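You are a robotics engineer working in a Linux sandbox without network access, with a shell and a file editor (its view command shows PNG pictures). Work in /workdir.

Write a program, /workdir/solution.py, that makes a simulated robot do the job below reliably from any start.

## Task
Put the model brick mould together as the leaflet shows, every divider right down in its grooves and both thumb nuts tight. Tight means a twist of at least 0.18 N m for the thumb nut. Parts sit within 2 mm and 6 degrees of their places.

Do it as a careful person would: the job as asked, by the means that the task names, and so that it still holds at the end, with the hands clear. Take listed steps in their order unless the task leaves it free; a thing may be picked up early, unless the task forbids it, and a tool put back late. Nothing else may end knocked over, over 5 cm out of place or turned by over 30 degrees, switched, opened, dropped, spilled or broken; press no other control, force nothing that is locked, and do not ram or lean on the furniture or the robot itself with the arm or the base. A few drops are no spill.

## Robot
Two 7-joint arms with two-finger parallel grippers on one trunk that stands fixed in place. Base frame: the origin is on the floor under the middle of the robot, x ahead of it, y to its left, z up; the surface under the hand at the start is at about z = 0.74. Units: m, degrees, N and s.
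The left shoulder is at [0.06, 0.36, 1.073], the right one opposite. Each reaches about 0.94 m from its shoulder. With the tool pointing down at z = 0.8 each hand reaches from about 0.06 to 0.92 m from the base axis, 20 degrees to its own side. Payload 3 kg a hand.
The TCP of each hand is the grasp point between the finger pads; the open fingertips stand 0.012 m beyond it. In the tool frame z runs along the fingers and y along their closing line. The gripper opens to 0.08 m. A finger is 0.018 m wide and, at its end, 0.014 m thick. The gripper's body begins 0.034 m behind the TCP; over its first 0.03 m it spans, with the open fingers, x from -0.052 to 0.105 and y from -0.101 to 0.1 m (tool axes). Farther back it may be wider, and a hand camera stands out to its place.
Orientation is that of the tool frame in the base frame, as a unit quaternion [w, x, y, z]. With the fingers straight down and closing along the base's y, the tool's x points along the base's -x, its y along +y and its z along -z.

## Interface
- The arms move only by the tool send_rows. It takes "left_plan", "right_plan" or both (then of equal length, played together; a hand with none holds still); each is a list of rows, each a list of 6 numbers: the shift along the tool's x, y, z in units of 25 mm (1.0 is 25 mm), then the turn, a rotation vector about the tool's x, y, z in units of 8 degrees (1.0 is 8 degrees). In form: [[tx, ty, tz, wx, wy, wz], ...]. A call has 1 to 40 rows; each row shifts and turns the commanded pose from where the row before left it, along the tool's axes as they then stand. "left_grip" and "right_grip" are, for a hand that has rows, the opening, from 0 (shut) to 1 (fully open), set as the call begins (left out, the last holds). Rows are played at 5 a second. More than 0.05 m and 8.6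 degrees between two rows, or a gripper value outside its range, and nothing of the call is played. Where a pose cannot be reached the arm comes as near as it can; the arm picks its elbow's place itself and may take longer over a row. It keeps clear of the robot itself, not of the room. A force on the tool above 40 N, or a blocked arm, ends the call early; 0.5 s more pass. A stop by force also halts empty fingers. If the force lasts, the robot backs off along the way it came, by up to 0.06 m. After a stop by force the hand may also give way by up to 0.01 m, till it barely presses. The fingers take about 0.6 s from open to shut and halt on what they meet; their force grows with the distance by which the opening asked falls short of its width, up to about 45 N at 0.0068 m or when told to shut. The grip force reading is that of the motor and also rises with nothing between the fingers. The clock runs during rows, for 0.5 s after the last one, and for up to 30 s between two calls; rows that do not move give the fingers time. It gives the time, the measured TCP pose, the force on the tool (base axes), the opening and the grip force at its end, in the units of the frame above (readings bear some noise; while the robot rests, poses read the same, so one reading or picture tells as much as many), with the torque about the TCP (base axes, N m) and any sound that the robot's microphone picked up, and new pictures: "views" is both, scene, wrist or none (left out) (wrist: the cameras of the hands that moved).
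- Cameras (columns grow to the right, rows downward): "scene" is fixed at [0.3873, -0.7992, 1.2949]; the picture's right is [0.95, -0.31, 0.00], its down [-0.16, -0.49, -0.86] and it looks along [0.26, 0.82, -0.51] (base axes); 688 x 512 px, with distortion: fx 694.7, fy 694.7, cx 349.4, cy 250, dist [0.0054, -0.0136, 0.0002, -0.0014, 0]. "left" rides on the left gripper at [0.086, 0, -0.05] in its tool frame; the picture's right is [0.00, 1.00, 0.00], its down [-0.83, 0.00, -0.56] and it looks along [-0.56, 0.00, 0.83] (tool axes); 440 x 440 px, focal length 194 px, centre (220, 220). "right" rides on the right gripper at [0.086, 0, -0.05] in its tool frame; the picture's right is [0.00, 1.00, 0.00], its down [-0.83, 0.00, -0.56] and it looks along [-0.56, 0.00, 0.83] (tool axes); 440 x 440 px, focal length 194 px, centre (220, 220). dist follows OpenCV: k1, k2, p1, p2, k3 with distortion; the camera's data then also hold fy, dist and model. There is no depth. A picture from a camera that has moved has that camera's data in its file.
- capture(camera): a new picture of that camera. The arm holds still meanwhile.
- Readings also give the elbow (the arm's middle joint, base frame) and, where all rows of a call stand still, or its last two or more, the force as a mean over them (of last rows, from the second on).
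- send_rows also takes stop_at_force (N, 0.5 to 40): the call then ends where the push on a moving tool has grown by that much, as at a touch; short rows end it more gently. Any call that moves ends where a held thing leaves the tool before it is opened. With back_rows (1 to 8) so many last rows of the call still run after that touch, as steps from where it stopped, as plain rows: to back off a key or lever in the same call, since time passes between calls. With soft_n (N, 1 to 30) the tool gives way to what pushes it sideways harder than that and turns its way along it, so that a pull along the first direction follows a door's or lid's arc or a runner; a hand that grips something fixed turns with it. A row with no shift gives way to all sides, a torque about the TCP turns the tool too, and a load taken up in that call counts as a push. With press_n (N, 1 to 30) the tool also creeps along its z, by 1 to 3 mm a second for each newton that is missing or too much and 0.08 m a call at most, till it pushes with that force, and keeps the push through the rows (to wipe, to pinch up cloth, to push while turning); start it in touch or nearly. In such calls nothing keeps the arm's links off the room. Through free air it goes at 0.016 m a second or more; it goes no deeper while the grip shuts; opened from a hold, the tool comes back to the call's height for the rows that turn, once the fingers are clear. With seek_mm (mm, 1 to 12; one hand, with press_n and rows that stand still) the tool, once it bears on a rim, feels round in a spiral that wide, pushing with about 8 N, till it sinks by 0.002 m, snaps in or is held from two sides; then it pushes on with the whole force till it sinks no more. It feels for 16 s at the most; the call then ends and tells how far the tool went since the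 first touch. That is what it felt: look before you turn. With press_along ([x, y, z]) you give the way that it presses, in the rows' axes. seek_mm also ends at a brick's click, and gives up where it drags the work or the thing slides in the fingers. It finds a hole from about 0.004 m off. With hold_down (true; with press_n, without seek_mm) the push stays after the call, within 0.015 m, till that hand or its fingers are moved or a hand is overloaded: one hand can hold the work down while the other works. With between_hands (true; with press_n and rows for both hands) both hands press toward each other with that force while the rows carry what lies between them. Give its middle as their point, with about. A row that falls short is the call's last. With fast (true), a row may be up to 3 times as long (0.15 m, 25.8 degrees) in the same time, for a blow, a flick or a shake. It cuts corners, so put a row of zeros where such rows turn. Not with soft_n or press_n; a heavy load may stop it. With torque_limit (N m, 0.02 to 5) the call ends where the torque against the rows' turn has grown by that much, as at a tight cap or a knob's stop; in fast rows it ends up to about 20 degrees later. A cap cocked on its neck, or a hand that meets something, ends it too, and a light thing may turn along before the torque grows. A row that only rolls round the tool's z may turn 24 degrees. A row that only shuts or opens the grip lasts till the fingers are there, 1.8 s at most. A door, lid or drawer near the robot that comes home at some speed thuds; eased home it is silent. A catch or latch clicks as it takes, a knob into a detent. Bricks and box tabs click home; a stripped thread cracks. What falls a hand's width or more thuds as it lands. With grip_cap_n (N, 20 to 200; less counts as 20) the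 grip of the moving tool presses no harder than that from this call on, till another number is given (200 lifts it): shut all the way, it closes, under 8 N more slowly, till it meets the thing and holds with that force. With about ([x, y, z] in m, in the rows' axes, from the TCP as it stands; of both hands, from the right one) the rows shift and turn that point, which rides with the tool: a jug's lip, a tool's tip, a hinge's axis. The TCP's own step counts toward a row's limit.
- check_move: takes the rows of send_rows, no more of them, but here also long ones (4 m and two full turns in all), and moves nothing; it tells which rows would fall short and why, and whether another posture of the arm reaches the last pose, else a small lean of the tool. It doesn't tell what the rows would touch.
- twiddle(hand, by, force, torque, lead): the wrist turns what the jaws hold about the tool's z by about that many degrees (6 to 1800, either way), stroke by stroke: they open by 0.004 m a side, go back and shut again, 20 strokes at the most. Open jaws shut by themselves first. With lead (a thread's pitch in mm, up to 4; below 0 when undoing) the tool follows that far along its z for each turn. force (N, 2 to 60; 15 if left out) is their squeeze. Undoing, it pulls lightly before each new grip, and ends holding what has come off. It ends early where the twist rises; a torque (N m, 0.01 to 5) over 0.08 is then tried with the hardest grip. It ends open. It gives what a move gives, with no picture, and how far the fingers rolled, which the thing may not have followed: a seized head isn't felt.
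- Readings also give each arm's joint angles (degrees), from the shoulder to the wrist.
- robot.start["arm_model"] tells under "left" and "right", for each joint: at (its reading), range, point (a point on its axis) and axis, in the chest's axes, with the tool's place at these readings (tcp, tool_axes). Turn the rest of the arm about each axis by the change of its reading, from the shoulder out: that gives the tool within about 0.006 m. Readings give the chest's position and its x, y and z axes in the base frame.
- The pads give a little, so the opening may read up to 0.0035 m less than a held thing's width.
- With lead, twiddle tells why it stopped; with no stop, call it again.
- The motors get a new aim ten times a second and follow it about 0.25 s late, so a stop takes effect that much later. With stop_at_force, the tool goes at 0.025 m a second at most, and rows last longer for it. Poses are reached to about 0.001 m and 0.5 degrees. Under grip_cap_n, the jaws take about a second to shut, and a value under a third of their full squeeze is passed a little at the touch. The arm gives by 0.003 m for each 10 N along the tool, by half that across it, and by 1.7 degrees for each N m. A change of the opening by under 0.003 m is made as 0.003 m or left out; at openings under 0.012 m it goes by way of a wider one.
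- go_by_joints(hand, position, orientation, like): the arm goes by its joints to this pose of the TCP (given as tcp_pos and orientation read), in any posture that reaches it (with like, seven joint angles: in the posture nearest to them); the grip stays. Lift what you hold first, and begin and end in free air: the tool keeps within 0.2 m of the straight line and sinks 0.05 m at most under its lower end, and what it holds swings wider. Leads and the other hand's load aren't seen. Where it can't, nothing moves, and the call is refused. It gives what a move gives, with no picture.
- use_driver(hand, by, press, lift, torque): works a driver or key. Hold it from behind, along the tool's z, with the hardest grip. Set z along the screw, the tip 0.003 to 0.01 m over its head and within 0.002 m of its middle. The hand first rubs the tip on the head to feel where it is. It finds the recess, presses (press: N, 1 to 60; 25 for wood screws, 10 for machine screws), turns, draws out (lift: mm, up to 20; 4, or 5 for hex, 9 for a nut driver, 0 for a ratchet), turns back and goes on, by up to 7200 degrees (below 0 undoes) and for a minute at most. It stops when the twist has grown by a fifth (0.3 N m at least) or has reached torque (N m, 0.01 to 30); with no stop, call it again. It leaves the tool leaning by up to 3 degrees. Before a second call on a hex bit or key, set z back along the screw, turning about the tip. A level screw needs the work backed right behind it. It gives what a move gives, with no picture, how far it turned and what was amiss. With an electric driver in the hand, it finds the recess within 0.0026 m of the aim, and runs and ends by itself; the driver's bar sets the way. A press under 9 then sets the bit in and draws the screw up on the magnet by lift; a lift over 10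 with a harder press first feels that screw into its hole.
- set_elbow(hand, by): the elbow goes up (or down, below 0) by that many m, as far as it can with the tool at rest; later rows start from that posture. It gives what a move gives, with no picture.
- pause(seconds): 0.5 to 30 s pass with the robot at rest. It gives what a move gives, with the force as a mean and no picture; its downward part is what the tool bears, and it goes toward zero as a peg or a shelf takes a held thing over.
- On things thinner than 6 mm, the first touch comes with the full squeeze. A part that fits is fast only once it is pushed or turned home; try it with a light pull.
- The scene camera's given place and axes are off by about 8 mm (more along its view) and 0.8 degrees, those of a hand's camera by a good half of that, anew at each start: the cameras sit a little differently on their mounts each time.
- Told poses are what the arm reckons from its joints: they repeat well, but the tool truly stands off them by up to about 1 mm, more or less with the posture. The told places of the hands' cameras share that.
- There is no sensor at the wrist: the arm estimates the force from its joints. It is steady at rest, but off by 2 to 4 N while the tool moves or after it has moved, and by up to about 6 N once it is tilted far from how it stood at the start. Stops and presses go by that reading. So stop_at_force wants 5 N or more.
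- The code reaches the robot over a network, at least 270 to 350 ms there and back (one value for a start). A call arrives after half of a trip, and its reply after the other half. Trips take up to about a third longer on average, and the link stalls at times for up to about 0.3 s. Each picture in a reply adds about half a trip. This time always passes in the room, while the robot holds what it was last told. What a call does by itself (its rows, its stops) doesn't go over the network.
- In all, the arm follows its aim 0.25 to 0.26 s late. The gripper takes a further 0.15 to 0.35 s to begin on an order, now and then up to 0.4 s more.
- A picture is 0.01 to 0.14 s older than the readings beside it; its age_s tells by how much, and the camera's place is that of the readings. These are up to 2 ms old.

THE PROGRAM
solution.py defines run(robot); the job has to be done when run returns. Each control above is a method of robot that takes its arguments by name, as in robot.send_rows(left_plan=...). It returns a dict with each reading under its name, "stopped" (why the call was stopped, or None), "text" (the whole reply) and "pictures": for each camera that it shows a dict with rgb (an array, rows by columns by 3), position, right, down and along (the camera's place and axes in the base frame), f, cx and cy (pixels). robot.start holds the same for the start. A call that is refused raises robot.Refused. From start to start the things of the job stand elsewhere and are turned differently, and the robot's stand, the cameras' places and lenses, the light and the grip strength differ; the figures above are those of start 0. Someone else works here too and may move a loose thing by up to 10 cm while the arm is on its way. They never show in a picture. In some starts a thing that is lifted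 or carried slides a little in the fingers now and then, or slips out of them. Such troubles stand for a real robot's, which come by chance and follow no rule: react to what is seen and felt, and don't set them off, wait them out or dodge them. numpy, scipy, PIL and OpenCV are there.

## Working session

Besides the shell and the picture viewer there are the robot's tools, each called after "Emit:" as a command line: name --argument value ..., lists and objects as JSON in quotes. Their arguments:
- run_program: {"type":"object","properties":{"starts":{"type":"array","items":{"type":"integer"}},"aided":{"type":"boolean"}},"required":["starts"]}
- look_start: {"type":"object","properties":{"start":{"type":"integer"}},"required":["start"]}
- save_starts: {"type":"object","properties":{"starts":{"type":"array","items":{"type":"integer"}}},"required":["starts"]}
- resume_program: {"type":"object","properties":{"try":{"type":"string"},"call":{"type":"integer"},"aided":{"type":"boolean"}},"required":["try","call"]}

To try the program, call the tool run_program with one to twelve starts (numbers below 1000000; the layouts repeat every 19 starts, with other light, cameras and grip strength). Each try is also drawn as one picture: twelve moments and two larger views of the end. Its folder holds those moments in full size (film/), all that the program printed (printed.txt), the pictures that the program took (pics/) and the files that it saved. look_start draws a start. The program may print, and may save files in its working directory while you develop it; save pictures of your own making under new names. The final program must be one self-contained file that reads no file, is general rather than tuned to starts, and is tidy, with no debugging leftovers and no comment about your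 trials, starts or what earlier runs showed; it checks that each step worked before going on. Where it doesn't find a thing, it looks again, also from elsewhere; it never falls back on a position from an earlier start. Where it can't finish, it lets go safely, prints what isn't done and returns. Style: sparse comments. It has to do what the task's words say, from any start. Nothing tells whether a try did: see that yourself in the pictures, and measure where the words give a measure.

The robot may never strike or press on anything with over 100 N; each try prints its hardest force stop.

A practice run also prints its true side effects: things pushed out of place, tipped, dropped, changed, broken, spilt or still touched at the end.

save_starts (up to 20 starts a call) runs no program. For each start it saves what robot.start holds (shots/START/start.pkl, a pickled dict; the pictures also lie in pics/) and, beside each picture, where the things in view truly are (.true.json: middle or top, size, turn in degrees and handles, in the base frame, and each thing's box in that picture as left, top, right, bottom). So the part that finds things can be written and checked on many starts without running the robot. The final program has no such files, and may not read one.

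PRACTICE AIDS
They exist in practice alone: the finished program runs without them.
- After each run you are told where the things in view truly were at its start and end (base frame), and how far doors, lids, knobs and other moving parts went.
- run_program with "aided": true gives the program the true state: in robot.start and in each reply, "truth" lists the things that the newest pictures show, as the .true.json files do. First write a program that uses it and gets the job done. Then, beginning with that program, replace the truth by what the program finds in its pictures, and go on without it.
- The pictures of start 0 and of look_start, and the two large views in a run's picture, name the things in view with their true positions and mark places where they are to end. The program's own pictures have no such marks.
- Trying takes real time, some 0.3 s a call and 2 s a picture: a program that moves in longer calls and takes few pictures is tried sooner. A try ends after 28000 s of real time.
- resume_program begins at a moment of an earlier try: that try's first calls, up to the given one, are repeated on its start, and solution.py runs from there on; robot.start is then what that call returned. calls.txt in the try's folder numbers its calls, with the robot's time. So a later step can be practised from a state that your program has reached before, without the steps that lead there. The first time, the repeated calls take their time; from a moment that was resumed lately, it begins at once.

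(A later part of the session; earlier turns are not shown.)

```bash
cd /workdir; wc -l src/*.py dev/*.py; cat src/a_geo.py src/b_shape.py
```

```text
    63 src/a_geo.py
   222 src/b_shape.py
   299 src/c_view.py
   244 src/d_find.py
   133 src/e_arm.py
   171 src/f_plan.py
   539 src/g_job.py
    36 dev/base.py
    31 dev/c1.py
    14 dev/c2.py
    17 dev/c3.py
    15 dev/c4.py
    27 dev/cal1.py
    17 dev/cal2.py
    37 dev/cal3.py
    42 dev/cal4.py
     8 dev/calls.py
    22 dev/col.py
     7 dev/d8.py
    36 dev/dbg.py
    34 dev/drop.py
    31 dev/e1.py
    61 dev/e2.py
    44 dev/e3.py
    28 dev/e4.py
    72 dev/e5.py
    67 dev/e6.py
    24 dev/e7.py
     5 dev/ed.py
    25 dev/f1.py
     9 dev/joints.py
    18 dev/logio.py
    12 dev/mont.py
    10 dev/pics.py
    17 dev/rec.py
    36 dev/rect.py
    12 dev/s1.py
    21 dev/s2.py
    38 dev/s3.py
    14 dev/s4.py
    19 dev/s5.py
    10 dev/s6.py
    31 dev/s7.py
    64 dev/sn.py
    33 dev/st.py
    17 dev/st1.py
    11 dev/st2.py
    13 dev/st3.py
    12 dev/st4.py
    17 dev/st5.py
    28 dev/st6.py
     5 dev/t1.py
    18 dev/t2.py
    19 dev/t3.py
    26 dev/t4.py
    13 dev/t5.py
    22 dev/t6.py
    12 dev/t7.py
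    25 dev/t8.py
    14 dev/t9.py
     7 dev/tr.py
    17 dev/track.py
    11 dev/v1.py
    23 dev/viz.py
  3025 total
"""Assembles the model brick mould. Lengths in mm, angles in degrees, poses as 4x4 matrices."""
import collections
import functools
import itertools

import cv2
import numpy as np
from scipy.spatial.transform import Rotation

norm = np.linalg.norm


def frame(R=np.eye(3), p=(0, 0, 0)):
    T = np.eye(4)
    T[:3, :3], T[:3, 3] = R, p
    return T


def shift(x=0.0, y=0.0, z=0.0):
    return frame(p=(x, y, z))


def turn(axis, angle):
    return frame(Rotation.from_euler(axis, angle, degrees=True).as_matrix())


def twist(v):
    return frame(Rotation.from_rotvec(v[3:], degrees=True).as_matrix(), v[:3])


def untwist(T):
    return np.r_[T[:3, 3], Rotation.from_matrix(T[:3, :3]).as_rotvec(degrees=True)]


def inv(T):
    return frame(T[:3, :3].T, -T[:3, :3].T @ T[:3, 3])


def apply(T, X):
    return np.asarray(X, float) @ T[:3, :3].T + T[:3, 3]


def wrap(angle):
    return (angle + 180) % 360 - 180


def heading(T):
    return np.degrees(np.arctan2(T[1, 0], T[0, 0]))


def slant(T):
    return np.degrees(np.arccos(np.clip(T[2, 2], -1, 1)))


def lattice(lo, hi, step):
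    return np.stack(np.meshgrid(*[np.arange(a, b + 1e-6, step) for a, b in zip(lo, hi)], indexing='ij'), -1)


def upright(x, y, z, yaw):
    return shift(x, y, z) @ turn('z', yaw)


DOWN = turn('y', 180)


# ---------------------------------------------------------------- shapes

def box(length, width, z0, z1, x=0.0, y=0.0):
    return np.array([[x - length / 2, y - width / 2, z0], [x + length / 2, y + width / 2, z1]])


def corners(b):
    return np.array(list(itertools.product(*b.T)))


class Shape:
    """Boxes less cuts, with upright posts (x, y, radius, z0, z1) and bores of the same form."""
    tint = None

    def __init__(self, solids=(), cuts=(), posts=(), bores=(), pitch=2.0):
        self.posts, self.pitch = list(posts), pitch
        self.boxes, samples = [], []
        if solids:
            samples += self._carve(list(solids), list(cuts))
        for sense, group in ((1, posts), (-1, bores)):
            for x, y, r, z0, z1 in group:
                for z, up in ((z0, -1), (z1, 1)):
                    for a in np.linspace(0, 2 * np.pi, max(12, int(6.3 * r / pitch)), endpoint=False):
                        out = np.array([np.cos(a), np.sin(a), 0])
                        samples.append((out * r + [x, y, z], [-out[1], out[0], 0], out * sense, [0, 0, up], 1))
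        self.points, self.along, self.face_a, self.face_b, self.convex = (
            np.array(c, float) for c in zip(*samples))
        cores = [box(r * k, r * m, z0, z1, x, y) for x, y, r, z0, z1 in posts
                 for k, m in ((1.9, 0.6), (1.41, 1.41), (0.6, 1.9))]
        self.boxes = np.array(self.boxes + cores)
        self.bounds = np.array([self.points.min(0), self.points.max(0)])
        self.middle, self.corners = self.bounds.mean(0), corners(self.bounds)

    def _carve(self, solids, cuts):
        grid = [np.unique(np.round([b[:, k] for b in solids + cuts], 3)) for k in range(3)]
        mids = np.stack(np.meshgrid(*[(g[1:] + g[:-1]) / 2 for g in grid], indexing='ij'), -1)
        inside = lambda b: ((mids > b[0]) & (mids < b[1])).all(-1)
        full = np.any([inside(b) for b in solids], 0)
        for b in cuts:
            full &= ~inside(b)
        left = full.copy()
        while left.any():
            lo = np.argwhere(left)[0]
            hi = lo + 1
            for k in range(3):
                while hi[k] < full.shape[k] and full[tuple(
                        slice(lo[m], hi[m] + (m == k)) for m in range(3))].all():
                    hi[k] += 1
            left[tuple(slice(a, b) for a, b in zip(lo, hi))] = False
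            self.boxes.append([[grid[k][i[k]] for k in range(3)] for i in (lo, hi)])
        samples, axes = [], np.eye(3)
        for k in range(3):
            a, b = (k + 1) % 3, (k + 2) % 3
            cells = np.pad(full, 1).transpose(k, a, b)
            for i, j in itertools.product(range(len(grid[a])), range(len(grid[b]))):
                quads = [tuple(q.ravel()) for q in cells[1:-1, i:i + 2, j:j + 2]]
                start = 0
                for quad, run in itertools.groupby(quads):
                    end = start + len(list(run))
                    lo, hi, start = grid[k][start], grid[k][end], end
                    if sum(quad) % 2 == 0:
                        continue
                    convex = sum(quad) == 1
                    odd = quad.index(convex)
                    side = np.array([1 - 2 * (odd // 2), 1 - 2 * (odd % 2)]) * (1 if convex else -1)
                    n = max(2, int((hi - lo) / self.pitch))
                    for t in lo + (np.arange(n) + 0.5) * (hi - lo) / n:
                        samples.append((axes[k] * t + axes[a] * grid[a][i] + axes[b] * grid[b][j],
                                        axes[k], axes[a] * side[0], axes[b] * side[1], convex))
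        return samples

    def edges(self, eye):
        """Edge points facing the eye, their direction, and the outward direction of outline points."""
        ray = eye - self.points
        ray /= norm(ray, axis=1, keepdims=True)
        a, b = (ray * self.face_a).sum(1), (ray * self.face_b).sum(1)
        keep = np.where(self.convex > 0, np.maximum(a, b), np.minimum(a, b)) > 0.03
        points, along = [self.points[keep]], [self.along[keep]]
        out, rim = [(self.face_a + self.face_b)[keep] / 1.414], [(np.minimum(a, b) < 0.03)[keep]]
        for x, y, r, z0, z1 in self.posts:
            d = eye[:2] - (x, y)
            if norm(d) > 1.5 * r:
                z = np.arange(z0 + 1, z1 - 0.9, self.pitch / 2)
                for sign in (-1, 1):
                    angle = np.arctan2(d[1], d[0]) + sign * np.arccos(r / norm(d))
                    n = np.tile([np.cos(angle), np.sin(angle), 0], (len(z), 1))
                    points.append(n * r + np.c_[0 * z + x, 0 * z + y, z])
                    along.append(np.tile([0.0, 0, 1], (len(z), 1)))
                    out.append(n)
                    rim.append(np.ones(len(z), bool))
        return tuple(np.concatenate(c) for c in (points, along, out, rim))


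def hidden(eye, points, boxes):
    """Which of the points lie behind or in one of the boxes, seen from the eye."""
    d = points - eye
    d[np.abs(d) < 1e-9] = 1e-9
    t0, t1 = ((boxes[None, :, k] - eye) / d[:, None] for k in (0, 1))
    near, far = np.minimum(t0, t1).max(2), np.maximum(t0, t1).min(2)
    return ((near < far) & (near < 1) & (far > 0)).any(1)


def depth(points, boxes):
    """How far each point lies outside the boxes; negative inside."""
    middle, half = boxes.mean(1), (boxes[:, 1] - boxes[:, 0]) / 2
    return (np.abs(points[:, None] - middle) - half).max(2).min(1)


def clearance(some, others, enough=10.0):
    """The least gap between two groups of placed shapes, counted up to `enough`."""
    for (a, A), (b, B) in itertools.product(some, others):
        T = inv(B) @ A
        pairs = ((a, b, T), (b, a, inv(T)))
        spans = [(apply(R, s.corners), t.bounds) for s, t, R in pairs]
        if max(np.maximum(c.min(0) - hi, lo - c.max(0)).max() for c, (lo, hi) in spans) < enough:
            enough = min(enough, *(depth(apply(R, s.points), t.boxes).min() for s, t, R in pairs))
    return enough


class Part(Shape):
    """A pinch is (closing axis, width, how far the fingertips pass the contact, contact points).

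    The first pinch is the one to fit the part with. `entry` is the height over its seat at which the
    part first meets its guides; `twins` are the turns that leave it unchanged.
    """

    def __init__(self, name, tint, entry, pinches, twins=(), **body):
        super().__init__(**body)
        self.name, self.tint, self.entry, self.pinches = name, tint, entry, pinches
        self.twins = [self.about_middle(T) for T in (np.eye(4), *twins)]
        size = self.bounds[1] - self.bounds[0]
        self.rests = [T for T in RESTS if abs(T[2, :3]) @ size < 50]
        self.lever = np.sqrt(size @ size - size ** 2) / 2
        self.long = size[0] > 100
        self.skin, self.normals = self._cover(280)

    def _cover(self, count):
        """Points spread over the surface, from the middle, and their normals scaled by the area that each stands for."""
        faces = [(b, k, side) for b in self.boxes for k in range(3) for side in (0, 1)]
        areas = np.cumsum([np.prod(np.delete(b[1] - b[0], k)) for b, k, _ in faces])
        points, normals = np.zeros((2, count, 3))
        for i, face in enumerate(np.searchsorted(areas, (np.arange(count) + 0.5) / count * areas[-1])):
            b, k, side = faces[face]
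            points[i] = b[0] + (b[1] - b[0]) * np.insert(i * np.array([0.618034, 0.414214]) % 1, k, side)
            normals[i, k] = 2 * side - 1
        outer = depth(points + 0.1 * normals, self.boxes) > 0
        return points[outer] - self.middle, normals[outer] * areas[-1] / count

    def about_middle(self, T):
        return shift(*self.middle) @ T @ shift(*-self.middle)


TABLE = 740.0
DECK = 16.0
SLOTS = (-76.0, -38.0, 0.0, 38.0, 76.0)
STUDS = (-98.0, 98.0)
HALF = turn('z', 180)
RESTS = [turn('x', a) for a in (0, 90, 180, 270)] + [turn('y', a) for a in (90, 270)]

PLATE = Shape([box(240, 100, 0, 16)],
              [box(173, 7, 12, 16)] + [box(230, 15, 12, 16, y=y) for y in (-25, 25)],
              [(x, 0, 3.9, 16, 54) for x in STUDS], pitch=3.0)
BOARD = Shape([box(290, 250, 0, 8)], pitch=8.0)
DESK = Shape([box(3000, 3000, -100, 0)], pitch=1000.0)
LEAFLET = Shape([box(30, 430, 0, 330, x=15)], pitch=8.0)
PLATE.tint, BOARD.tint, LEAFLET.tint = 'grey', 'wood', 'grey'

SPINE = Part('spine', 'grey', 5,
             [(1, 4, 8, [(x, 0, 22) for x in (0, -19, 19, -48, 48)]),
              (1, 4, 7, [(x, 0, 7) for x in (0, -55, 55)]),
              (2, 29, 6, [(x, 0, 14.5) for x in (-19, 19, -57, 57)])],
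             [HALF], solids=[box(169, 4, 0, 29)], cuts=[box(4.8, 4, 16.5, 29, x) for x in SLOTS])
RAIL = Part('rail', 'blue', 5,
            [(1, 12, 7, [(x, 0, 23.5) for x in (0, -19, 19, -48, 48)]),
             (1, 12, 7, [(x, 0, 5.5) for x in (0, -55, 55)]),
             (2, 29, 6, [(x, 0, 14.5) for x in (0, -30, 30, -60, 60)])],
            solids=[box(226, 12, 0, 29)],
            cuts=[box(4.8, 4, 0, 29, x, 4) for x in SLOTS] + [box(19, 12, 25, 29, x) for x in (-97.3, 97.3)])
DIVIDER = Part('divider', 'gold', 24,
               [(0, 20, 6, [(0, 0, 32)]), (0, 20, 3.2, [(0, 0, 35)]), (0, 45, 6, [(0, 0, 9), (0, 0, 17)]), (2, 39, 6, [(0, 0, 19.5)]),
                (1, 4, 6, [(0, 0, 32), (-15, 0, 10), (15, 0, 10)])],
               [HALF], solids=[box(45, 4, 0, 24), box(20, 4, 24, 39)], cuts=[box(4.7, 4, 0, 12.5)], pitch=1.2)
BAR = Part('bar', 'black', 18,
           [(0, 74, 3.5, [(0, 0, 4.5)]), (1, 18, 6, [(x, 0, 4.5) for x in (0, -24, 24)]),
            (2, 9, 6, [(x, 0, 4.5) for x in (0, -24, 24)])],
           [HALF, turn('x', 180), turn('y', 180)],
           solids=[box(74, 18, 0, 9)], bores=[(0, 0, 4.7, 0, 9)], pitch=1.5)
NUT = Part('nut', 'gold', 9,
           [(1, 25.4, 7, [(0, 0, 20.5)]), (1, 18, 6, [(0, 0, 4)]), (2, 27, 6, [(0, 0, 13.5)])],
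           [turn('z', a) for a in range(30, 360, 30)],
           posts=[(0, 0, 9, 0, 14), (0, 0, 12.7, 14, 27)], pitch=1.5)
PARTS = (SPINE, RAIL, DIVIDER, BAR, NUT)
HOLDERS = {DIVIDER: Shape([box(60, 14, -2, 10)]), SPINE: Shape([box(184, 14, -2, 10)])}

SEATS = ([(SPINE, shift(z=11.2))]
         + [(RAIL, T @ shift(0, -25, 11.2)) for T in (np.eye(4), HALF)]
         + [(DIVIDER, upright(x, 0, DECK, 90)) for x in SLOTS]
         + [(BAR, upright(x, 0, 36.2, 90)) for x in STUDS]
         + [(NUT, shift(x, 0, 45.2)) for x in STUDS])

FINGER = Shape([box(18, 14, -9, 12, y=7), box(20, 19, -20, -9, y=12.5), box(22, 22, -34, -20, y=16)], pitch=3.0)
PALM = Shape([box(87, 202, -110, -34, x=-8.5), box(70, 56, -80, -34, x=70), box(110, 110, -270, -110)], pitch=10.0)


class Thing:
    """A shape at a pose that is kept up to date; it unpacks like a (shape, pose) pair."""

    def __init__(self, shape, pose):
        self.shape, self.pose = shape, pose

    def __iter__(self):
        return iter((self.shape, self.pose))

    @property
    def middle(self):
        return apply(self.pose, self.shape.middle)


def hand_at(pose, gap):
    return [(PALM, pose)] + [(FINGER, pose @ T @ shift(y=gap / 2)) for T in (np.eye(4), HALF)]
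```

```bash
cd /workdir; cat src/c_view.py src/d_find.py
```

```text
# ---------------------------------------------------------------- pictures

MOUNT = shift(86, 0, -50) @ turn('y', -34.2) @ turn('z', 90)


def ramp(x, a, b):
    return np.clip((x - a) / (b - a), 0, 1)


def hand_boxes(gap):
    g = gap / 2
    return np.array([[[-60, -105, -120], [36, 105, -33]]] + [
        np.sort(np.array([[-x, s * (g + y0), z0], [x, s * (g + y1), z1]]), 0) for s in (-1, 1)
        for x, y0, y1, z0, z1 in ((9.6, 0, 16, -9, 12), (11, 4, 24, -20, -6), (12, 6, 28, -40, -17))])


class View:
    """One picture of a hand camera. `tool` is the hand's pose as the camera's data give it, `hand` as corrected by `drift`."""

    def __init__(self, arm, picture):
        self.arm, self.gap, self.reading, self.rgb = arm, arm.gap, arm.pose, picture['rgb']
        axes = np.array([picture[k] for k in ('right', 'down', 'along')]).T
        told = frame(Rotation.from_matrix(axes).as_matrix(), np.array(picture['position']) * 1000)
        self.told = told @ inv(MOUNT)
        self.f, self.centre = picture['f'], np.array([picture['cx'], picture['cy']]) - 0.5
        self.smooth = cv2.GaussianBlur(self.rgb.astype(np.float32), (0, 0), 0.6)
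        self.size = np.array(self.rgb.shape[1::-1])
        self.drift, self.load = np.eye(4), []

    @property
    def tool(self):
        return shift(z=-self.arm.bias) @ shift(*self.arm.skew[:3]) @ self.told @ shift(*self.arm.skew[3:])

    @property
    def hand(self):
        return self.tool @ self.drift

    @property
    def camera(self):
        return self.hand @ self.arm.mount

    def tints(self):
        """For each material, how much each pixel looks like it. The table's colour is the reference."""
        light = np.log(cv2.GaussianBlur(self.rgb.astype(np.float32), (0, 0), 1.0) + 4) - self.arm.table_colour
        red, blue = light[..., 0] - light[..., 1], light[..., 2] - light[..., 1]
        bright = light[..., 1] - np.median(light[:270, :, 1])
        warm = ramp(red - blue, 0.2, 0.4)
        t = {'gold': ramp(-blue - red / 4 + bright / 4, 0.4, 0.62), 'blue': ramp(blue, 0.2, 0.36)}
        t['black'] = ramp(3 * (red + blue) - bright, 1.0, 1.5) * ramp(blue - red, 0.35, 0.2)
        t['grey'] = ramp(red + blue / 4, 0.04, 0.09) * (1 - warm) * (1 - t['blue']) * ramp(bright, -1.3, -0.8)
        t['grey'] = cv2.morphologyEx(t['grey'], cv2.MORPH_OPEN, np.ones((3, 3)))
        t['wood'], t['mould'] = np.maximum(warm, t['blue']), np.max(list(t.values()), 0)
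        return {k: v.astype(np.float32) for k, v in t.items()}

    def covered(self, things):
        """The pixels on which these placed boxes fall."""
        mask = np.zeros(self.size[::-1], np.uint8)
        for boxes, pose in things:
            for b in boxes:
                X = apply(pose, b[0] + (b[1] - b[0]) * lattice((0, 0, 0), (1, 1, 1), 0.125).reshape(-1, 3))
                X = X[apply(inv(self.camera), X)[:, 2] > 10]
                if len(X):
                    cv2.fillConvexPoly(mask, cv2.convexHull(self.project(X).round().astype(np.int32)), 1)
        return cv2.dilate(mask, np.ones((5, 5), np.uint8)) > 0

    def blind(self):
        mask = self.covered([(hand_boxes(self.gap)[1:], self.hand)])
        mask[int(self.project(apply(self.hand, [36, 0, -33]))[1]):] = True
        mask[0] = mask[:, 0] = mask[:, -1] = True
        return mask

    def project(self, X):
        q = apply(inv(self.camera), X)
        return q[..., :2] / np.maximum(q[..., 2:], 1.0) * self.f + self.centre

    def rays(self, uv):
        uv = np.asarray(uv, float)
        return np.concatenate([(uv - self.centre) / self.f, np.ones(uv.shape[:-1] + (1,))], -1) @ self.camera[:3, :3].T

    def ground(self, uv, z):
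        eye, d = self.camera[:3, 3], self.rays(uv)
        return eye + d * (z - eye[2]) / np.minimum(d[..., 2:], -1e-3)

    def behind(self, X, boxes, pose):
        """Which of the points lie behind these placed boxes."""
        eye, points = apply(inv(pose), self.camera[:3, 3]), apply(inv(pose), X)
        found = hidden(eye, points, np.array([[boxes.min((0, 1)), boxes.max((0, 1))]]))
        found[found] = hidden(eye, points[found], boxes)
        return found

    def sees(self, X, own, others):
        """Which points are in the picture and unhidden. Other things may touch them without hiding them."""
        eye, uv = self.camera[:3, 3], self.project(X)
        ok = ((uv > 4) & (uv < self.size - 5)).all(1) & (apply(inv(self.camera), X)[:, 2] > 15)
        nearer = X + 2.5 * (eye - X) / norm(eye - X, axis=1, keepdims=True)
        others = [*others, *((s, self.hand @ T) for s, T in self.load)]
        for boxes, pose, P in [(hand_boxes(self.gap), self.hand, X), (*own, X)] + [(s.boxes, T, nearer) for s, T in others]:
            ok[ok] = ~self.behind(P[ok], boxes, pose)
        return ok

    def shows(self, uv, things):
        """Which of the pixels fall on one of the things."""
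        far = self.camera[:3, 3] + 800 * self.rays(uv)
        return np.any([np.zeros(len(uv), bool)] + [self.behind(far, shape.boxes, pose) for shape, pose in things], 0)

    def outline(self, shape, pose, others=()):
        """Visible edge points: place, pixel, outward normal, whether on the outline, and weight."""
        eye = self.camera[:3, 3]
        points, along, out, rim = shape.edges(apply(inv(pose), eye))
        ok = self.sees(apply(pose, points + 0.25 * out), (shape.boxes, pose), others)
        points, along, out, rim = points[ok], along[ok], out[ok], rim[ok]
        uv = self.project(apply(pose, points))
        t = self.project(apply(pose, points + 0.1 * along)) - uv
        length = norm(t, axis=1) * 10 * shape.pitch
        n = np.c_[-t[:, 1], t[:, 0]] / (norm(t, axis=1, keepdims=True) + 1e-9)
        n *= np.where(((self.project(apply(pose, points + 0.1 * out)) - uv) * n).sum(1) < 0, -1, 1)[:, None]
        ok = length > 0.4
        return apply(pose, points[ok]), uv[ok], n[ok], rim[ok], np.minimum(length[ok], 3.0) / 3.0

    def profiles(self, image, uv, n, offsets):
        t = np.c_[-n[:, 1], n[:, 0]]
        total = 0
        for s in (-1.0, 0.0, 1.0):
            at = (uv + s * t)[:, None] + offsets[None, :, None] * n[:, None]
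            total = total + cv2.remap(image, at.astype(np.float32), None, cv2.INTER_CUBIC, borderMode=cv2.BORDER_REPLICATE)
        return total.reshape(len(uv), len(offsets), -1) / 3

    def slopes(self, uv, n, reach):
        """Contrast along each normal in half-pixel steps, and where it peaks."""
        offsets = np.arange(-reach - 1, reach + 1.01, 0.5)
        p = self.profiles(self.smooth, uv, n, offsets)
        slope = norm(p[:, 2:] - p[:, :-2], axis=2)
        mid = slope[:, 1:-1]
        return offsets[2:-2], slope, mid * ((mid >= slope[:, :-2]) & (mid > slope[:, 2:]))

    def snap_to_edges(self, uv, n, reach):
        """Offset along n to the most likely edge, and that edge's contrast."""
        offsets, slope, peaks = self.slopes(uv, n, reach)
        k = (np.minimum(peaks, 20 + peaks / 4) * np.exp(-(offsets / reach) ** 2)).argmax(1)
        rows = np.arange(len(uv))
        a, b, c = (slope[rows, k + i] for i in range(3))
        return offsets[k] + np.clip(0.25 * (a - c) / np.minimum(a - 2 * b + c, -1e-6), -0.25, 0.25), peaks[rows, k]

    def merits(self, uv, n, rim, tint, reach):
        """How well each offset along n suits as an edge, and on the outline as the border of the tint."""
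        offsets, _, peaks = self.slopes(uv, n, reach)
        bell = np.exp(-(offsets[:, None] - offsets) ** 2 / 1.3).astype(np.float32)
        edge = (ramp(peaks, 4, 18)[:, :, None] * bell).max(1)
        t = self.profiles(self.tints[tint], uv, n, np.arange(-reach - 3, reach + 3.01, 0.5))[..., 0]
        border = (t[:, :-12] + t[:, 3:-9] - t[:, 9:-3] - t[:, 12:]) / 2
        return edge - 0.4 + rim[:, None] * (border - 0.25)

    def pull(self, X, n):
        """Pixels along n for each mm that X moves."""
        q = apply(inv(self.camera), X)
        g = np.c_[n, -(n * q[:, :2]).sum(1) / q[:, 2]] * self.f / q[:, 2:]
        return g @ self.camera[:3, :3].T


def jacobian(g, X, pose):
    """Change of the pixel offsets when the points X ride on a small twist of `pose`."""
    g = g @ pose[:3, :3]
    return np.c_[g, np.cross(apply(inv(pose), X), g) * np.pi / 180]


def trust(offset, contrast, reach):
    return ramp(contrast, 4, 16) / (1 + (offset / (0.3 * reach)) ** 2) ** 2 * (2 / reach) ** 2


def pad_edges(view):
    """Edges of the black finger pads: place in the base frame, pixel, outward normal."""
    g, rows = view.gap / 2, []
    for s in (-1, 1):
        rows += [(9.3, s * (g + 9.4), z, 0, s, 0) for z in np.arange(-2, 9.5, 1.5)]
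        rows += [(9.3, s * (g + y), 11.0, 0, 0, 1) for y in range(2, 8)]
        rows += [(-8.8, s * (g + y), -3.7, 0, 0, -1) for y in range(2, 7)]
    points, out = np.hsplit(np.array(rows), 2)
    pixel = lambda X: view.project(apply(view.hand, X))
    uv = pixel(points)
    t = pixel(points + 0.1 * np.cross(out, [1, 0, 0])) - uv
    n = np.c_[-t[:, 1], t[:, 0]] / norm(t, axis=1, keepdims=True)
    return apply(view.hand, points), uv, n * np.sign(((pixel(points + 0.1 * out) - uv) * n).sum(1))[:, None]


def lookup(image, uv):
    flat = uv.reshape(-1, uv.shape[-2], 2).astype(np.float32)
    return cv2.remap(image, flat, None, cv2.INTER_LINEAR, borderMode=cv2.BORDER_REPLICATE).reshape(uv.shape[:-1])


def rough_mount(view):
    """Moves the camera on its mount until the finger pads fall where the picture shows them."""
    light = np.log(view.smooth.mean(2) + 20)
    for span, step, side in ((14, 1.0, 2.0), (1.5, 0.25, 1.2)):
        moves = np.array(list(itertools.product(np.arange(-span, span + 0.01, step), repeat=3)))
        X, _, n = pad_edges(view)
        uv = view.project(X[None] - (moves @ view.hand[:3, :3].T)[:, None])
        score = np.clip(lookup(light, uv + side * n) - lookup(light, uv - side * n), -0.5, 1.2).mean(1)
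        view.arm.mount = shift(*moves[score.argmax()]) @ view.arm.mount


def match_readings(views):
    """Finds the offsets, in the base and in the tool frame, between the camera's told place and the arm's."""
    A = np.vstack([np.c_[np.eye(3), view.tool[:3, :3]] for view in views] + [0.05 * np.eye(6)])
    b = np.concatenate([(view.reading - view.tool)[:3, 3] for view in views] + [np.zeros(6)])
    views[0].arm.skew += np.linalg.lstsq(A, b, rcond=None)[0]


def calibrate(views, plate):
    """Fits camera mount and plate pose together to the plate's and the pads' edges."""
    arm, start = views[0].arm, plate
    sigma = np.r_[50, 50, 2, 0.03, 0.03, 20, [6] * 3, [0.6] * 3, ([0.3] * 3 + [0.02] * 3) * len(views)]
    for reach in (8, 8, 6, 6, 4, 4, 3, 3, 2, 2, 2, 2):
        state = np.concatenate([untwist(inv(start) @ plate), untwist(inv(MOUNT) @ arm.mount)]
                               + [untwist(v.drift) for v in views])
        H, b = np.diag(sigma ** -2.0), -state / sigma ** 2
        for i, view in enumerate(views):
            X, uv, n, _, share = view.outline(PLATE, plate)
            offset, contrast = view.snap_to_edges(uv, n, reach)
            g, weight = view.pull(X, n), share * trust(offset, contrast, reach)
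            J = np.zeros((len(X), len(b)))
            J[:, :6], J[:, 6:12] = jacobian(g, X, plate), -jacobian(g, X, view.camera)
            J[:, 12 + 6 * i:18 + 6 * i] = -jacobian(g, X, view.hand)
            H, b = H + J.T @ (J * weight[:, None]), b + J.T @ (weight * offset)
            X, uv, n = pad_edges(view)
            offset, contrast = view.snap_to_edges(uv, n, 3)
            weight = np.clip((contrast - 8) / 12, 0, 1) / (1 + offset ** 2) ** 2
            J = -jacobian(view.pull(X, n), X, view.camera)
            H[6:12, 6:12] += J.T @ (J * weight[:, None])
            b[6:12] += J.T @ (weight * offset)
        d = np.linalg.solve(H, b)
        plate, arm.mount = plate @ twist(d[:6]), arm.mount @ twist(d[6:12])
        for i, view in enumerate(views):
            view.drift = view.drift @ twist(d[12 + 6 * i:18 + 6 * i])
    return plate


def anneal(score, samples, spread, rng, rounds=6):
    """Random search: the best samples breed with ever less spread. Gives the best one and its score."""
    for k in range(rounds):
        value = score(samples, k)
        best = samples[np.argsort(-value)[:24]]
        samples = np.repeat(best, 20, 0)
        samples[1:] += rng.normal(size=samples[1:].shape) * spread * 0.62 ** k
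    return best[0], value.max()


Fit = collections.namedtuple('Fit', 'pose evidence quality')


def align(views, pieces, pose, others, pivot, sigma, sweeps=(12, 5)):
    """Fits the pose of a rigid group of shapes to the pictures.

    `sigma` is the doubt about that pose, as a twist of the frame `pivot`. Each sweep searches so many
    pixels wide; least squares on the nearest edges then gives the last tenths.
    """
    sigma, local, state = np.array(sigma, float), inv(pivot) @ pose, np.zeros(6)
    rng = np.random.default_rng(1)

    def gather(reach, sweep):
        here = pivot @ twist(state)
        group = [(shape, here @ local @ T) for shape, T in pieces]
        rows = [(np.zeros((1, 6)), np.zeros((1, 4 * reach + 1 if sweep else 2)), [1e-6])]
        for view, (k, (shape, T)) in itertools.product(views, enumerate(group)):
            X, uv, n, rim, share = view.outline(shape, T, [*group[:k], *group[k + 1:], *others])
            if not len(X):
                continue
            J = jacobian(view.pull(X, n), X, here)
            if sweep:
                rim[rim] = ~view.shows((uv + 2 * n)[rim], [(s, S) for s, S in (*group, *others) if s.tint == shape.tint])
                rows.append((J, view.merits(uv, n, rim, shape.tint, reach), share))
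            else:
                rows.append((J, np.array(view.snap_to_edges(uv, n, reach)).T, share))
        return [np.concatenate(c) for c in zip(*rows)]

    for reach in sweeps:
        J, merit, share = gather(reach, True)
        some = rng.choice(len(J), 500, p=share / share.sum())
        J, merit = J[some].astype(np.float32), merit[some]
        blurred = [cv2.blur(merit, (w, 1)) for w in (reach | 1, reach // 2 | 1, 3)] + [merit] * 3

        def score(d, level):
            at = np.clip(d.astype(np.float32) @ J.T * 2 + 2 * reach + 0.5, 0, 4 * reach).astype(int)
            return blurred[level][np.arange(500), at].mean(1) - 0.012 * (((state + d) / sigma) ** 2).sum(1)

        spread = np.minimum(sigma, reach / (np.abs(J).mean(0) + 1e-6) / 3)
        first = np.r_[np.zeros((1, 6)), rng.normal(size=(1500, 6)) * spread * 1.2]
        state = untwist(twist(state) @ twist(anneal(score, first, spread / 2, rng)[0]))
    for reach in (2.5, 2, 2):
        J, found, share = gather(reach, False)
        weight = share * trust(*found.T, reach)
        step = np.linalg.solve(np.diag(sigma ** -2) + J.T @ (J * weight[:, None]),
                               J.T @ (weight * found[:, 0]) - state / sigma ** 2)
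        state = untwist(twist(state) @ twist(step))
    _, merit, share = gather(2, True)
    return Fit(pivot @ twist(state) @ local, share @ merit[:, 4], share @ merit[:, 4] / (share.sum() + 5))


# ---------------------------------------------------------------- finding things

def plan_view(views, tint, z):
    """The tint laid flat on the height z in cells of 4 mm, from -1 to 1, and 0 where it wasn't seen."""
    X = lattice((380, -720, z), (1100, 720, z), 4)[:, :, 0]
    total, count = np.zeros((2, *X.shape[:2]), np.float32)
    for view in views:
        uv = view.project(X)
        seen = lookup(view.blind.astype(np.float32), uv) == 0
        total, count = total + seen * (2 * lookup(view.tints[tint], uv) - 1), count + seen
    return X, total / np.maximum(count, 1)


def match_flat(X, picture, template, yaws, allowed):
    """The best place for a template, given as a function of its own x and y."""
    cells, best = lattice((-220, -220, 0), (220, 220, 0), 4)[:, :, 0], (-1, None)
    for yaw in yaws:
        kernel = template(*np.moveaxis(apply(turn('z', -yaw), cells), -1, 0)[:2]).astype(np.float32)
        kernel /= 2 * np.where(kernel > 0, (kernel > 0).sum(), (kernel < 0).sum())
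        score = cv2.filter2D(picture, -1, kernel, borderType=cv2.BORDER_CONSTANT) * allowed
        k = np.unravel_index(score.argmax(), score.shape)
        if score[k] > best[0]:
            best = score[k], upright(*X[k][:2], TABLE, yaw)
    return best


def find_slab(views, shape, tint, near, radius):
    """Score and rough pose of a flat rectangular thing."""
    X, picture = plan_view(views, tint, TABLE + shape.boxes[0, 1, 2] * 0.75)

    def template(x, y):
        out = np.maximum(abs(x) - shape.bounds[1, 0], abs(y) - shape.bounds[1, 1])
        return 1.0 * ((out < 0) & (out > -45)) - ((out > 0) & (out < 20))

    return match_flat(X, picture, template, range(-180, 0, 2), norm(X[..., :2] - near[:2], axis=2) < radius)


def find_leaflet(views, plate):
    """Pose of the leaflet's leaning face, from the line where it stands on the table."""
    X, picture = plan_view(views, 'grey', TABLE)

    def template(x, y):
        return ((abs(y) < 200) & (x > -22) & (x < 34)) * np.sign(x + 0.01) - ((abs(abs(y) - 225) < 15) & (abs(x - 10) < 10))

    score, foot = match_flat(X, picture, template, range(-20, 21, 2), X[..., 0] > plate[0, 3] + 90)
    return score, foot @ shift(-4) @ turn('y', 34)


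def stain(view, tint, known):
    """For each pixel: 1 where the tint shows unexplained, -1 where it is absent, 0 where nothing can be told."""
    t = 2 * view.tints[tint] - 1
    t = np.where(view.covered([(s.boxes, T) for s, T in known if isinstance(s, Part)]), np.maximum(t, -0.2), t)
    t = np.where(view.covered([(s.boxes, T) for s, T in known if s.tint == tint]), -0.2, t)
    return np.where(view.blind, 0, t).astype(np.float32)


def nearest_rest(shape, pose):
    """The same pose laid level on the nearest face, and the angle to it."""
    angle, k = min((slant(pose @ inv(T)), k) for k, T in enumerate(shape.rests))
    R = turn('z', heading(pose @ inv(shape.rests[k]))) @ shape.rests[k]
    return shift(*apply(pose, shape.middle)) @ R @ shift(*-shape.middle), angle


def apart(shape, A, B, foot=False):
    """The greatest way that a point of the part, or of its foot's middle line, goes between two poses."""
    X = [[0, 0, 0], [0, 0, 27]] if shape is NUT else shape.corners * [1, not foot, not foot]
    return norm(apply(A, X) - apply(B, X), axis=1).max()


def lowest(shape, pose):
    return apply(pose, shape.points)[:, 2].min()


def floor_under(shape, pose, others):
    """Height of the level surface that the part would come to rest on."""
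    X, level = apply(pose, shape.points[::3]), TABLE
    for other, T in others:
        if slant(T) < 3 and other is not DESK:
            P = apply(inv(T), X)[:, None, :2]
            under = ((P > other.boxes[:, 0, :2]) & (P < other.boxes[:, 1, :2])).all(2).sum(0) > 3
            tops = other.boxes[under, 1, 2] + T[2, 3]
            level = max([level, *tops[tops < max(X[:, 2].min() + 5, TABLE + 19 * (other in (BOARD, PLATE)))]])
    return level


def lies_level(shape, pose, others):
    tilt = nearest_rest(shape, pose)[1]
    return (in_holder(shape, pose) or tilt < 1.5) and abs(lowest(shape, pose) - floor_under(shape, pose, others)) < 3.5


def in_holder(shape, pose):
    return shape in HOLDERS and slant(pose) < 10 and abs(pose[2, 3] - TABLE - 10) < 5


def refine(views, shape, pose, others, doubt, level):
    """Fits a part at rest: level on a face, or leaning anyhow."""
    if level:
        pose = nearest_rest(shape, pose)[0]
        pose = shift(z=floor_under(shape, pose, others) - lowest(shape, pose)) @ pose
        pose = shift(z=2 * in_holder(shape, pose)) @ pose
        lean = 1.0 if in_holder(shape, pose) else 0.1
        pivot = shift(*apply(pose, shape.middle))
        sigma = [doubt, doubt, 0.7, lean, lean / 4, np.degrees(doubt / max(shape.lever))]
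        pivot = pivot @ turn('z', heading(pose))
    else:
        pivot, sigma = pose @ shift(*shape.middle), np.r_[[doubt] * 3, np.degrees(doubt / shape.lever)]
    if in_holder(shape, pose):
        others = [*others, (HOLDERS[shape], pose)]
    fit = align(views, [(shape, np.eye(4))], pose, others, pivot, sigma)
    if shape is NUT and 10 < slant(fit.pose) < 170:
        return fit._replace(pose=fit.pose @ turn('z', np.degrees(np.arctan2(fit.pose[2, 1], fit.pose[2, 0]))))
    return fit


def guesses(views, stains, shape, seeds, tidy):
    """Poses whose silhouettes best cover the stains: on each face, and turned anyhow. Upright alone if `tidy`."""
    rng, found = np.random.default_rng(2), []
    spread = np.r_[4, 4, 3, np.minimum(np.degrees(5 / shape.lever), 12)]
    spread[:2] += shape.lever.max() / 15
    shown = (shape.skin + shape.middle)[:, 2] > (10 if tidy and shape in HOLDERS else -1)
    skin, normals = shape.skin[shown].astype(np.float32), shape.normals[shown]
    blurred = [[cv2.GaussianBlur(s, (0, 0), width) for s in stains] for width in (3, 1.2)]
    faces = {tuple(max(tuple((T @ twin)[2, :3].round()) for twin in shape.twins)): T for T in shape.rests}
    for rest in [np.eye(4)] if tidy else [*faces.values(), None, None, None]:
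        base = np.eye(3) if rest is None else rest[:3, :3]

        def rotations(q):
            return Rotation.from_euler('z', q[:, 6:], degrees=True).as_matrix() @ base @ Rotation.from_rotvec(
                q[:, 3:6], degrees=True).as_matrix()

        def score(q, level):
            R = rotations(q)
            P = skin @ R.transpose(0, 2, 1) + q[:, None, :3]
            total = -100 * np.maximum(TABLE - 1 - P[..., 2].min(1), 0)
            for view, picture in zip(views, blurred[level > 2]):
                ray = view.camera[:3, 3] - q[:, :3]
                facing = np.einsum('nij,ni->nj', R, ray / norm(ray, axis=1, keepdims=True)) @ normals.T
                total += (np.maximum(facing, 0) * lookup(picture, view.project(P))).sum(1) / len(views)
            return total if rest is None else total - 6 * np.degrees(np.arccos(np.clip(R[:, 2] @ base[2], -1, 1)))

        first = np.c_[seeds[rng.integers(len(seeds), size=1200)], np.zeros((1200, 3)), rng.uniform(0, 360, 1200)]
        if rest is None:
            first[:, 3:6] = Rotation.random(1200, random_state=rng).as_rotvec(degrees=True)
        q, value = anneal(score, first, np.r_[spread, 0], rng, 7)
        found.append((value, frame(rotations(q[None])[0], q[:3]) @ shift(*-shape.middle)))
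    return sorted(found, key=lambda f: -f[0])


def best_reading(views, shape, poses, others, doubt, tidy):
    """The best supported of these poses; a part more likely stands upright or lies level than leans."""
    fits = []
    for pose in poses:
        tilt = nearest_rest(shape, pose)[1]
        if tilt < 25 or tidy:
            fit = refine(views, shape, pose, others, doubt, True)
            fits.append((fit.evidence * (1.1 if slant(fit.pose) < 10 else 1), fit))
        if not tidy and (tilt > 3 or fit.quality < 0.6):
            fit = refine(views, shape, pose, others, doubt, False)
            fits.append((fit.evidence * 0.85, fit))
    return max(fits, key=lambda f: f[0])[1]


def flips(shape, pose):
    """The poses that fill nearly the same box but are told apart by the part's details."""
    size, turns = shape.bounds[1] - shape.bounds[0], [np.eye(4)]
    for R in Rotation.create_group('O').as_matrix():
        T = shape.about_middle(frame(R))
        if abs(abs(R) @ size - size).max() < 7 and not any(
                np.allclose(T, S @ twin, atol=1e-6) for S in turns for twin in shape.twins):
            turns.append(T)
    return [pose @ T for T in turns]


def ways_round(views, shape, poses, others):
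    """How well a long part's ends, slots and notches show in each pose, slid along its length to suit them best."""
    slides, half, found = np.arange(-45, 45.1, 0.6), (shape.bounds[1] - shape.bounds[0]) / 2, []
    for pose in poses:
        total = np.zeros(len(slides))
        for view in views:
            X, _, n, rim, share = view.outline(shape, pose, others)
            rim &= ~view.shows(view.project(X) + 2 * n, [(s, T) for s, T in others if s.tint == shape.tint])
            detail = (abs(apply(inv(pose), X) - shape.middle) < half - 0.1)[:, 1:].any(1)
            if detail.any():
                uv = view.project(X[detail] + slides[:, None, None] * pose[:3, 0])
                merit = np.array([view.merits(at, n[detail], rim[detail], shape.tint, 1)[:, 2] for at in uv])
                total += (merit * (lookup(view.blind.astype(np.float32), uv) == 0)) @ share[detail]
        found.append((total.max(), pose @ shift(slides[total.argmax()])))
    return found


def credible(shape, fit, others):
    """Whether the part is where this fit has it. A fair fit must also rest neither in mid-air nor inside something."""
    X = apply(fit.pose, shape.skin + shape.middle)
    inside = max((depth(apply(inv(T), X), s.boxes) < -1.5).mean() for s, T in others if s not in HOLDERS.values())
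    rests = inside < 0.2 and clearance([(shape, fit.pose)], others) < 4
    printed = shape.tint == 'grey' and clearance([(shape, fit.pose)], [(s, T) for s, T in others if s is LEAFLET]) < 10
    return fit.quality > (0.33 if rests else 0.6) and not printed


def read_part(views, shape, poses, others, tidy):
    """The fit that the edges bear out best, from these rough poses."""
    fit = best_reading(views, shape, poses, others, 3, tidy)
    poses = [T for T in flips(shape, fit.pose) if slant(T) < 20 or not tidy]
    if shape.long:
        ways = ways_round(views, shape, poses, others)
        note('  ways', [(round(v), round(slant(T)), round((inv(P) @ T)[0, 3])) for (v, T), P in zip(ways, poses)])  # dbg
        poses = [max(ways, key=lambda w: w[0])[1]]
    return best_reading(views, shape, poses, others, 2, tidy)


def find_parts(views, shapes, centre, radius, known, count, tidy=False):
    """Up to so many parts of these shapes of one tint about the centre, apart from the known things.

    With `tidy` they are taken to stand upright.
    """
    X = lattice((*(centre[:2] - radius), TABLE + 1), (*(centre[:2] + radius), TABLE + 78), 2.5)
    pixels, found = [view.project(X).astype(np.float32) for view in views], []
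    open_ = np.all([apply(inv(T), X)[..., 0] < -3 for s, T in known if s is LEAFLET] + [X[..., 2] > 0], 0)
    for _ in range(count + 2):
        stains = [stain(view, shapes[0].tint, known) for view in views]
        votes = np.array([lookup(s, uv) for s, uv in zip(stains, pixels)])
        filled = (votes.sum(0) > 1.4) & (votes.min(0) > -0.5) & open_
        seeds = X[filled]
        if len(found) == count or len(seeds) < 10:
            break
        top, spot = max(((value, apply(pose, shape.middle)) for shape in shapes for value, pose in guesses(
            views, stains, shape, seeds, tidy)[:1]), key=lambda g: g[0])
        readings = []
        for shape in shapes:
            options = guesses(views, stains, shape, seeds[np.argsort(norm(seeds - spot, axis=1))[:200]], tidy)
            poses = [pose for value, pose in options[:5] if value > max(0.5 * top, 40)]
            if poses:
                readings.append((read_part(views, shape, poses, known, tidy), shape))
        open_[filled] &= norm(seeds - spot, axis=1) > 15
        if readings:
            fit, shape = max(readings, key=lambda r: r[0].evidence)
            note('found', shape.name, apply(fit.pose, shape.middle), '%.0f top %.0f q %.2f' % (slant(fit.pose), top, fit.quality))  # dbg
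            open_[filled] &= depth(apply(inv(fit.pose), seeds), shape.bounds[None]) > 4
            if credible(shape, fit, known):
                found.append(Thing(shape, fit.pose))
                known = [*known, found[-1]]
    return found
```

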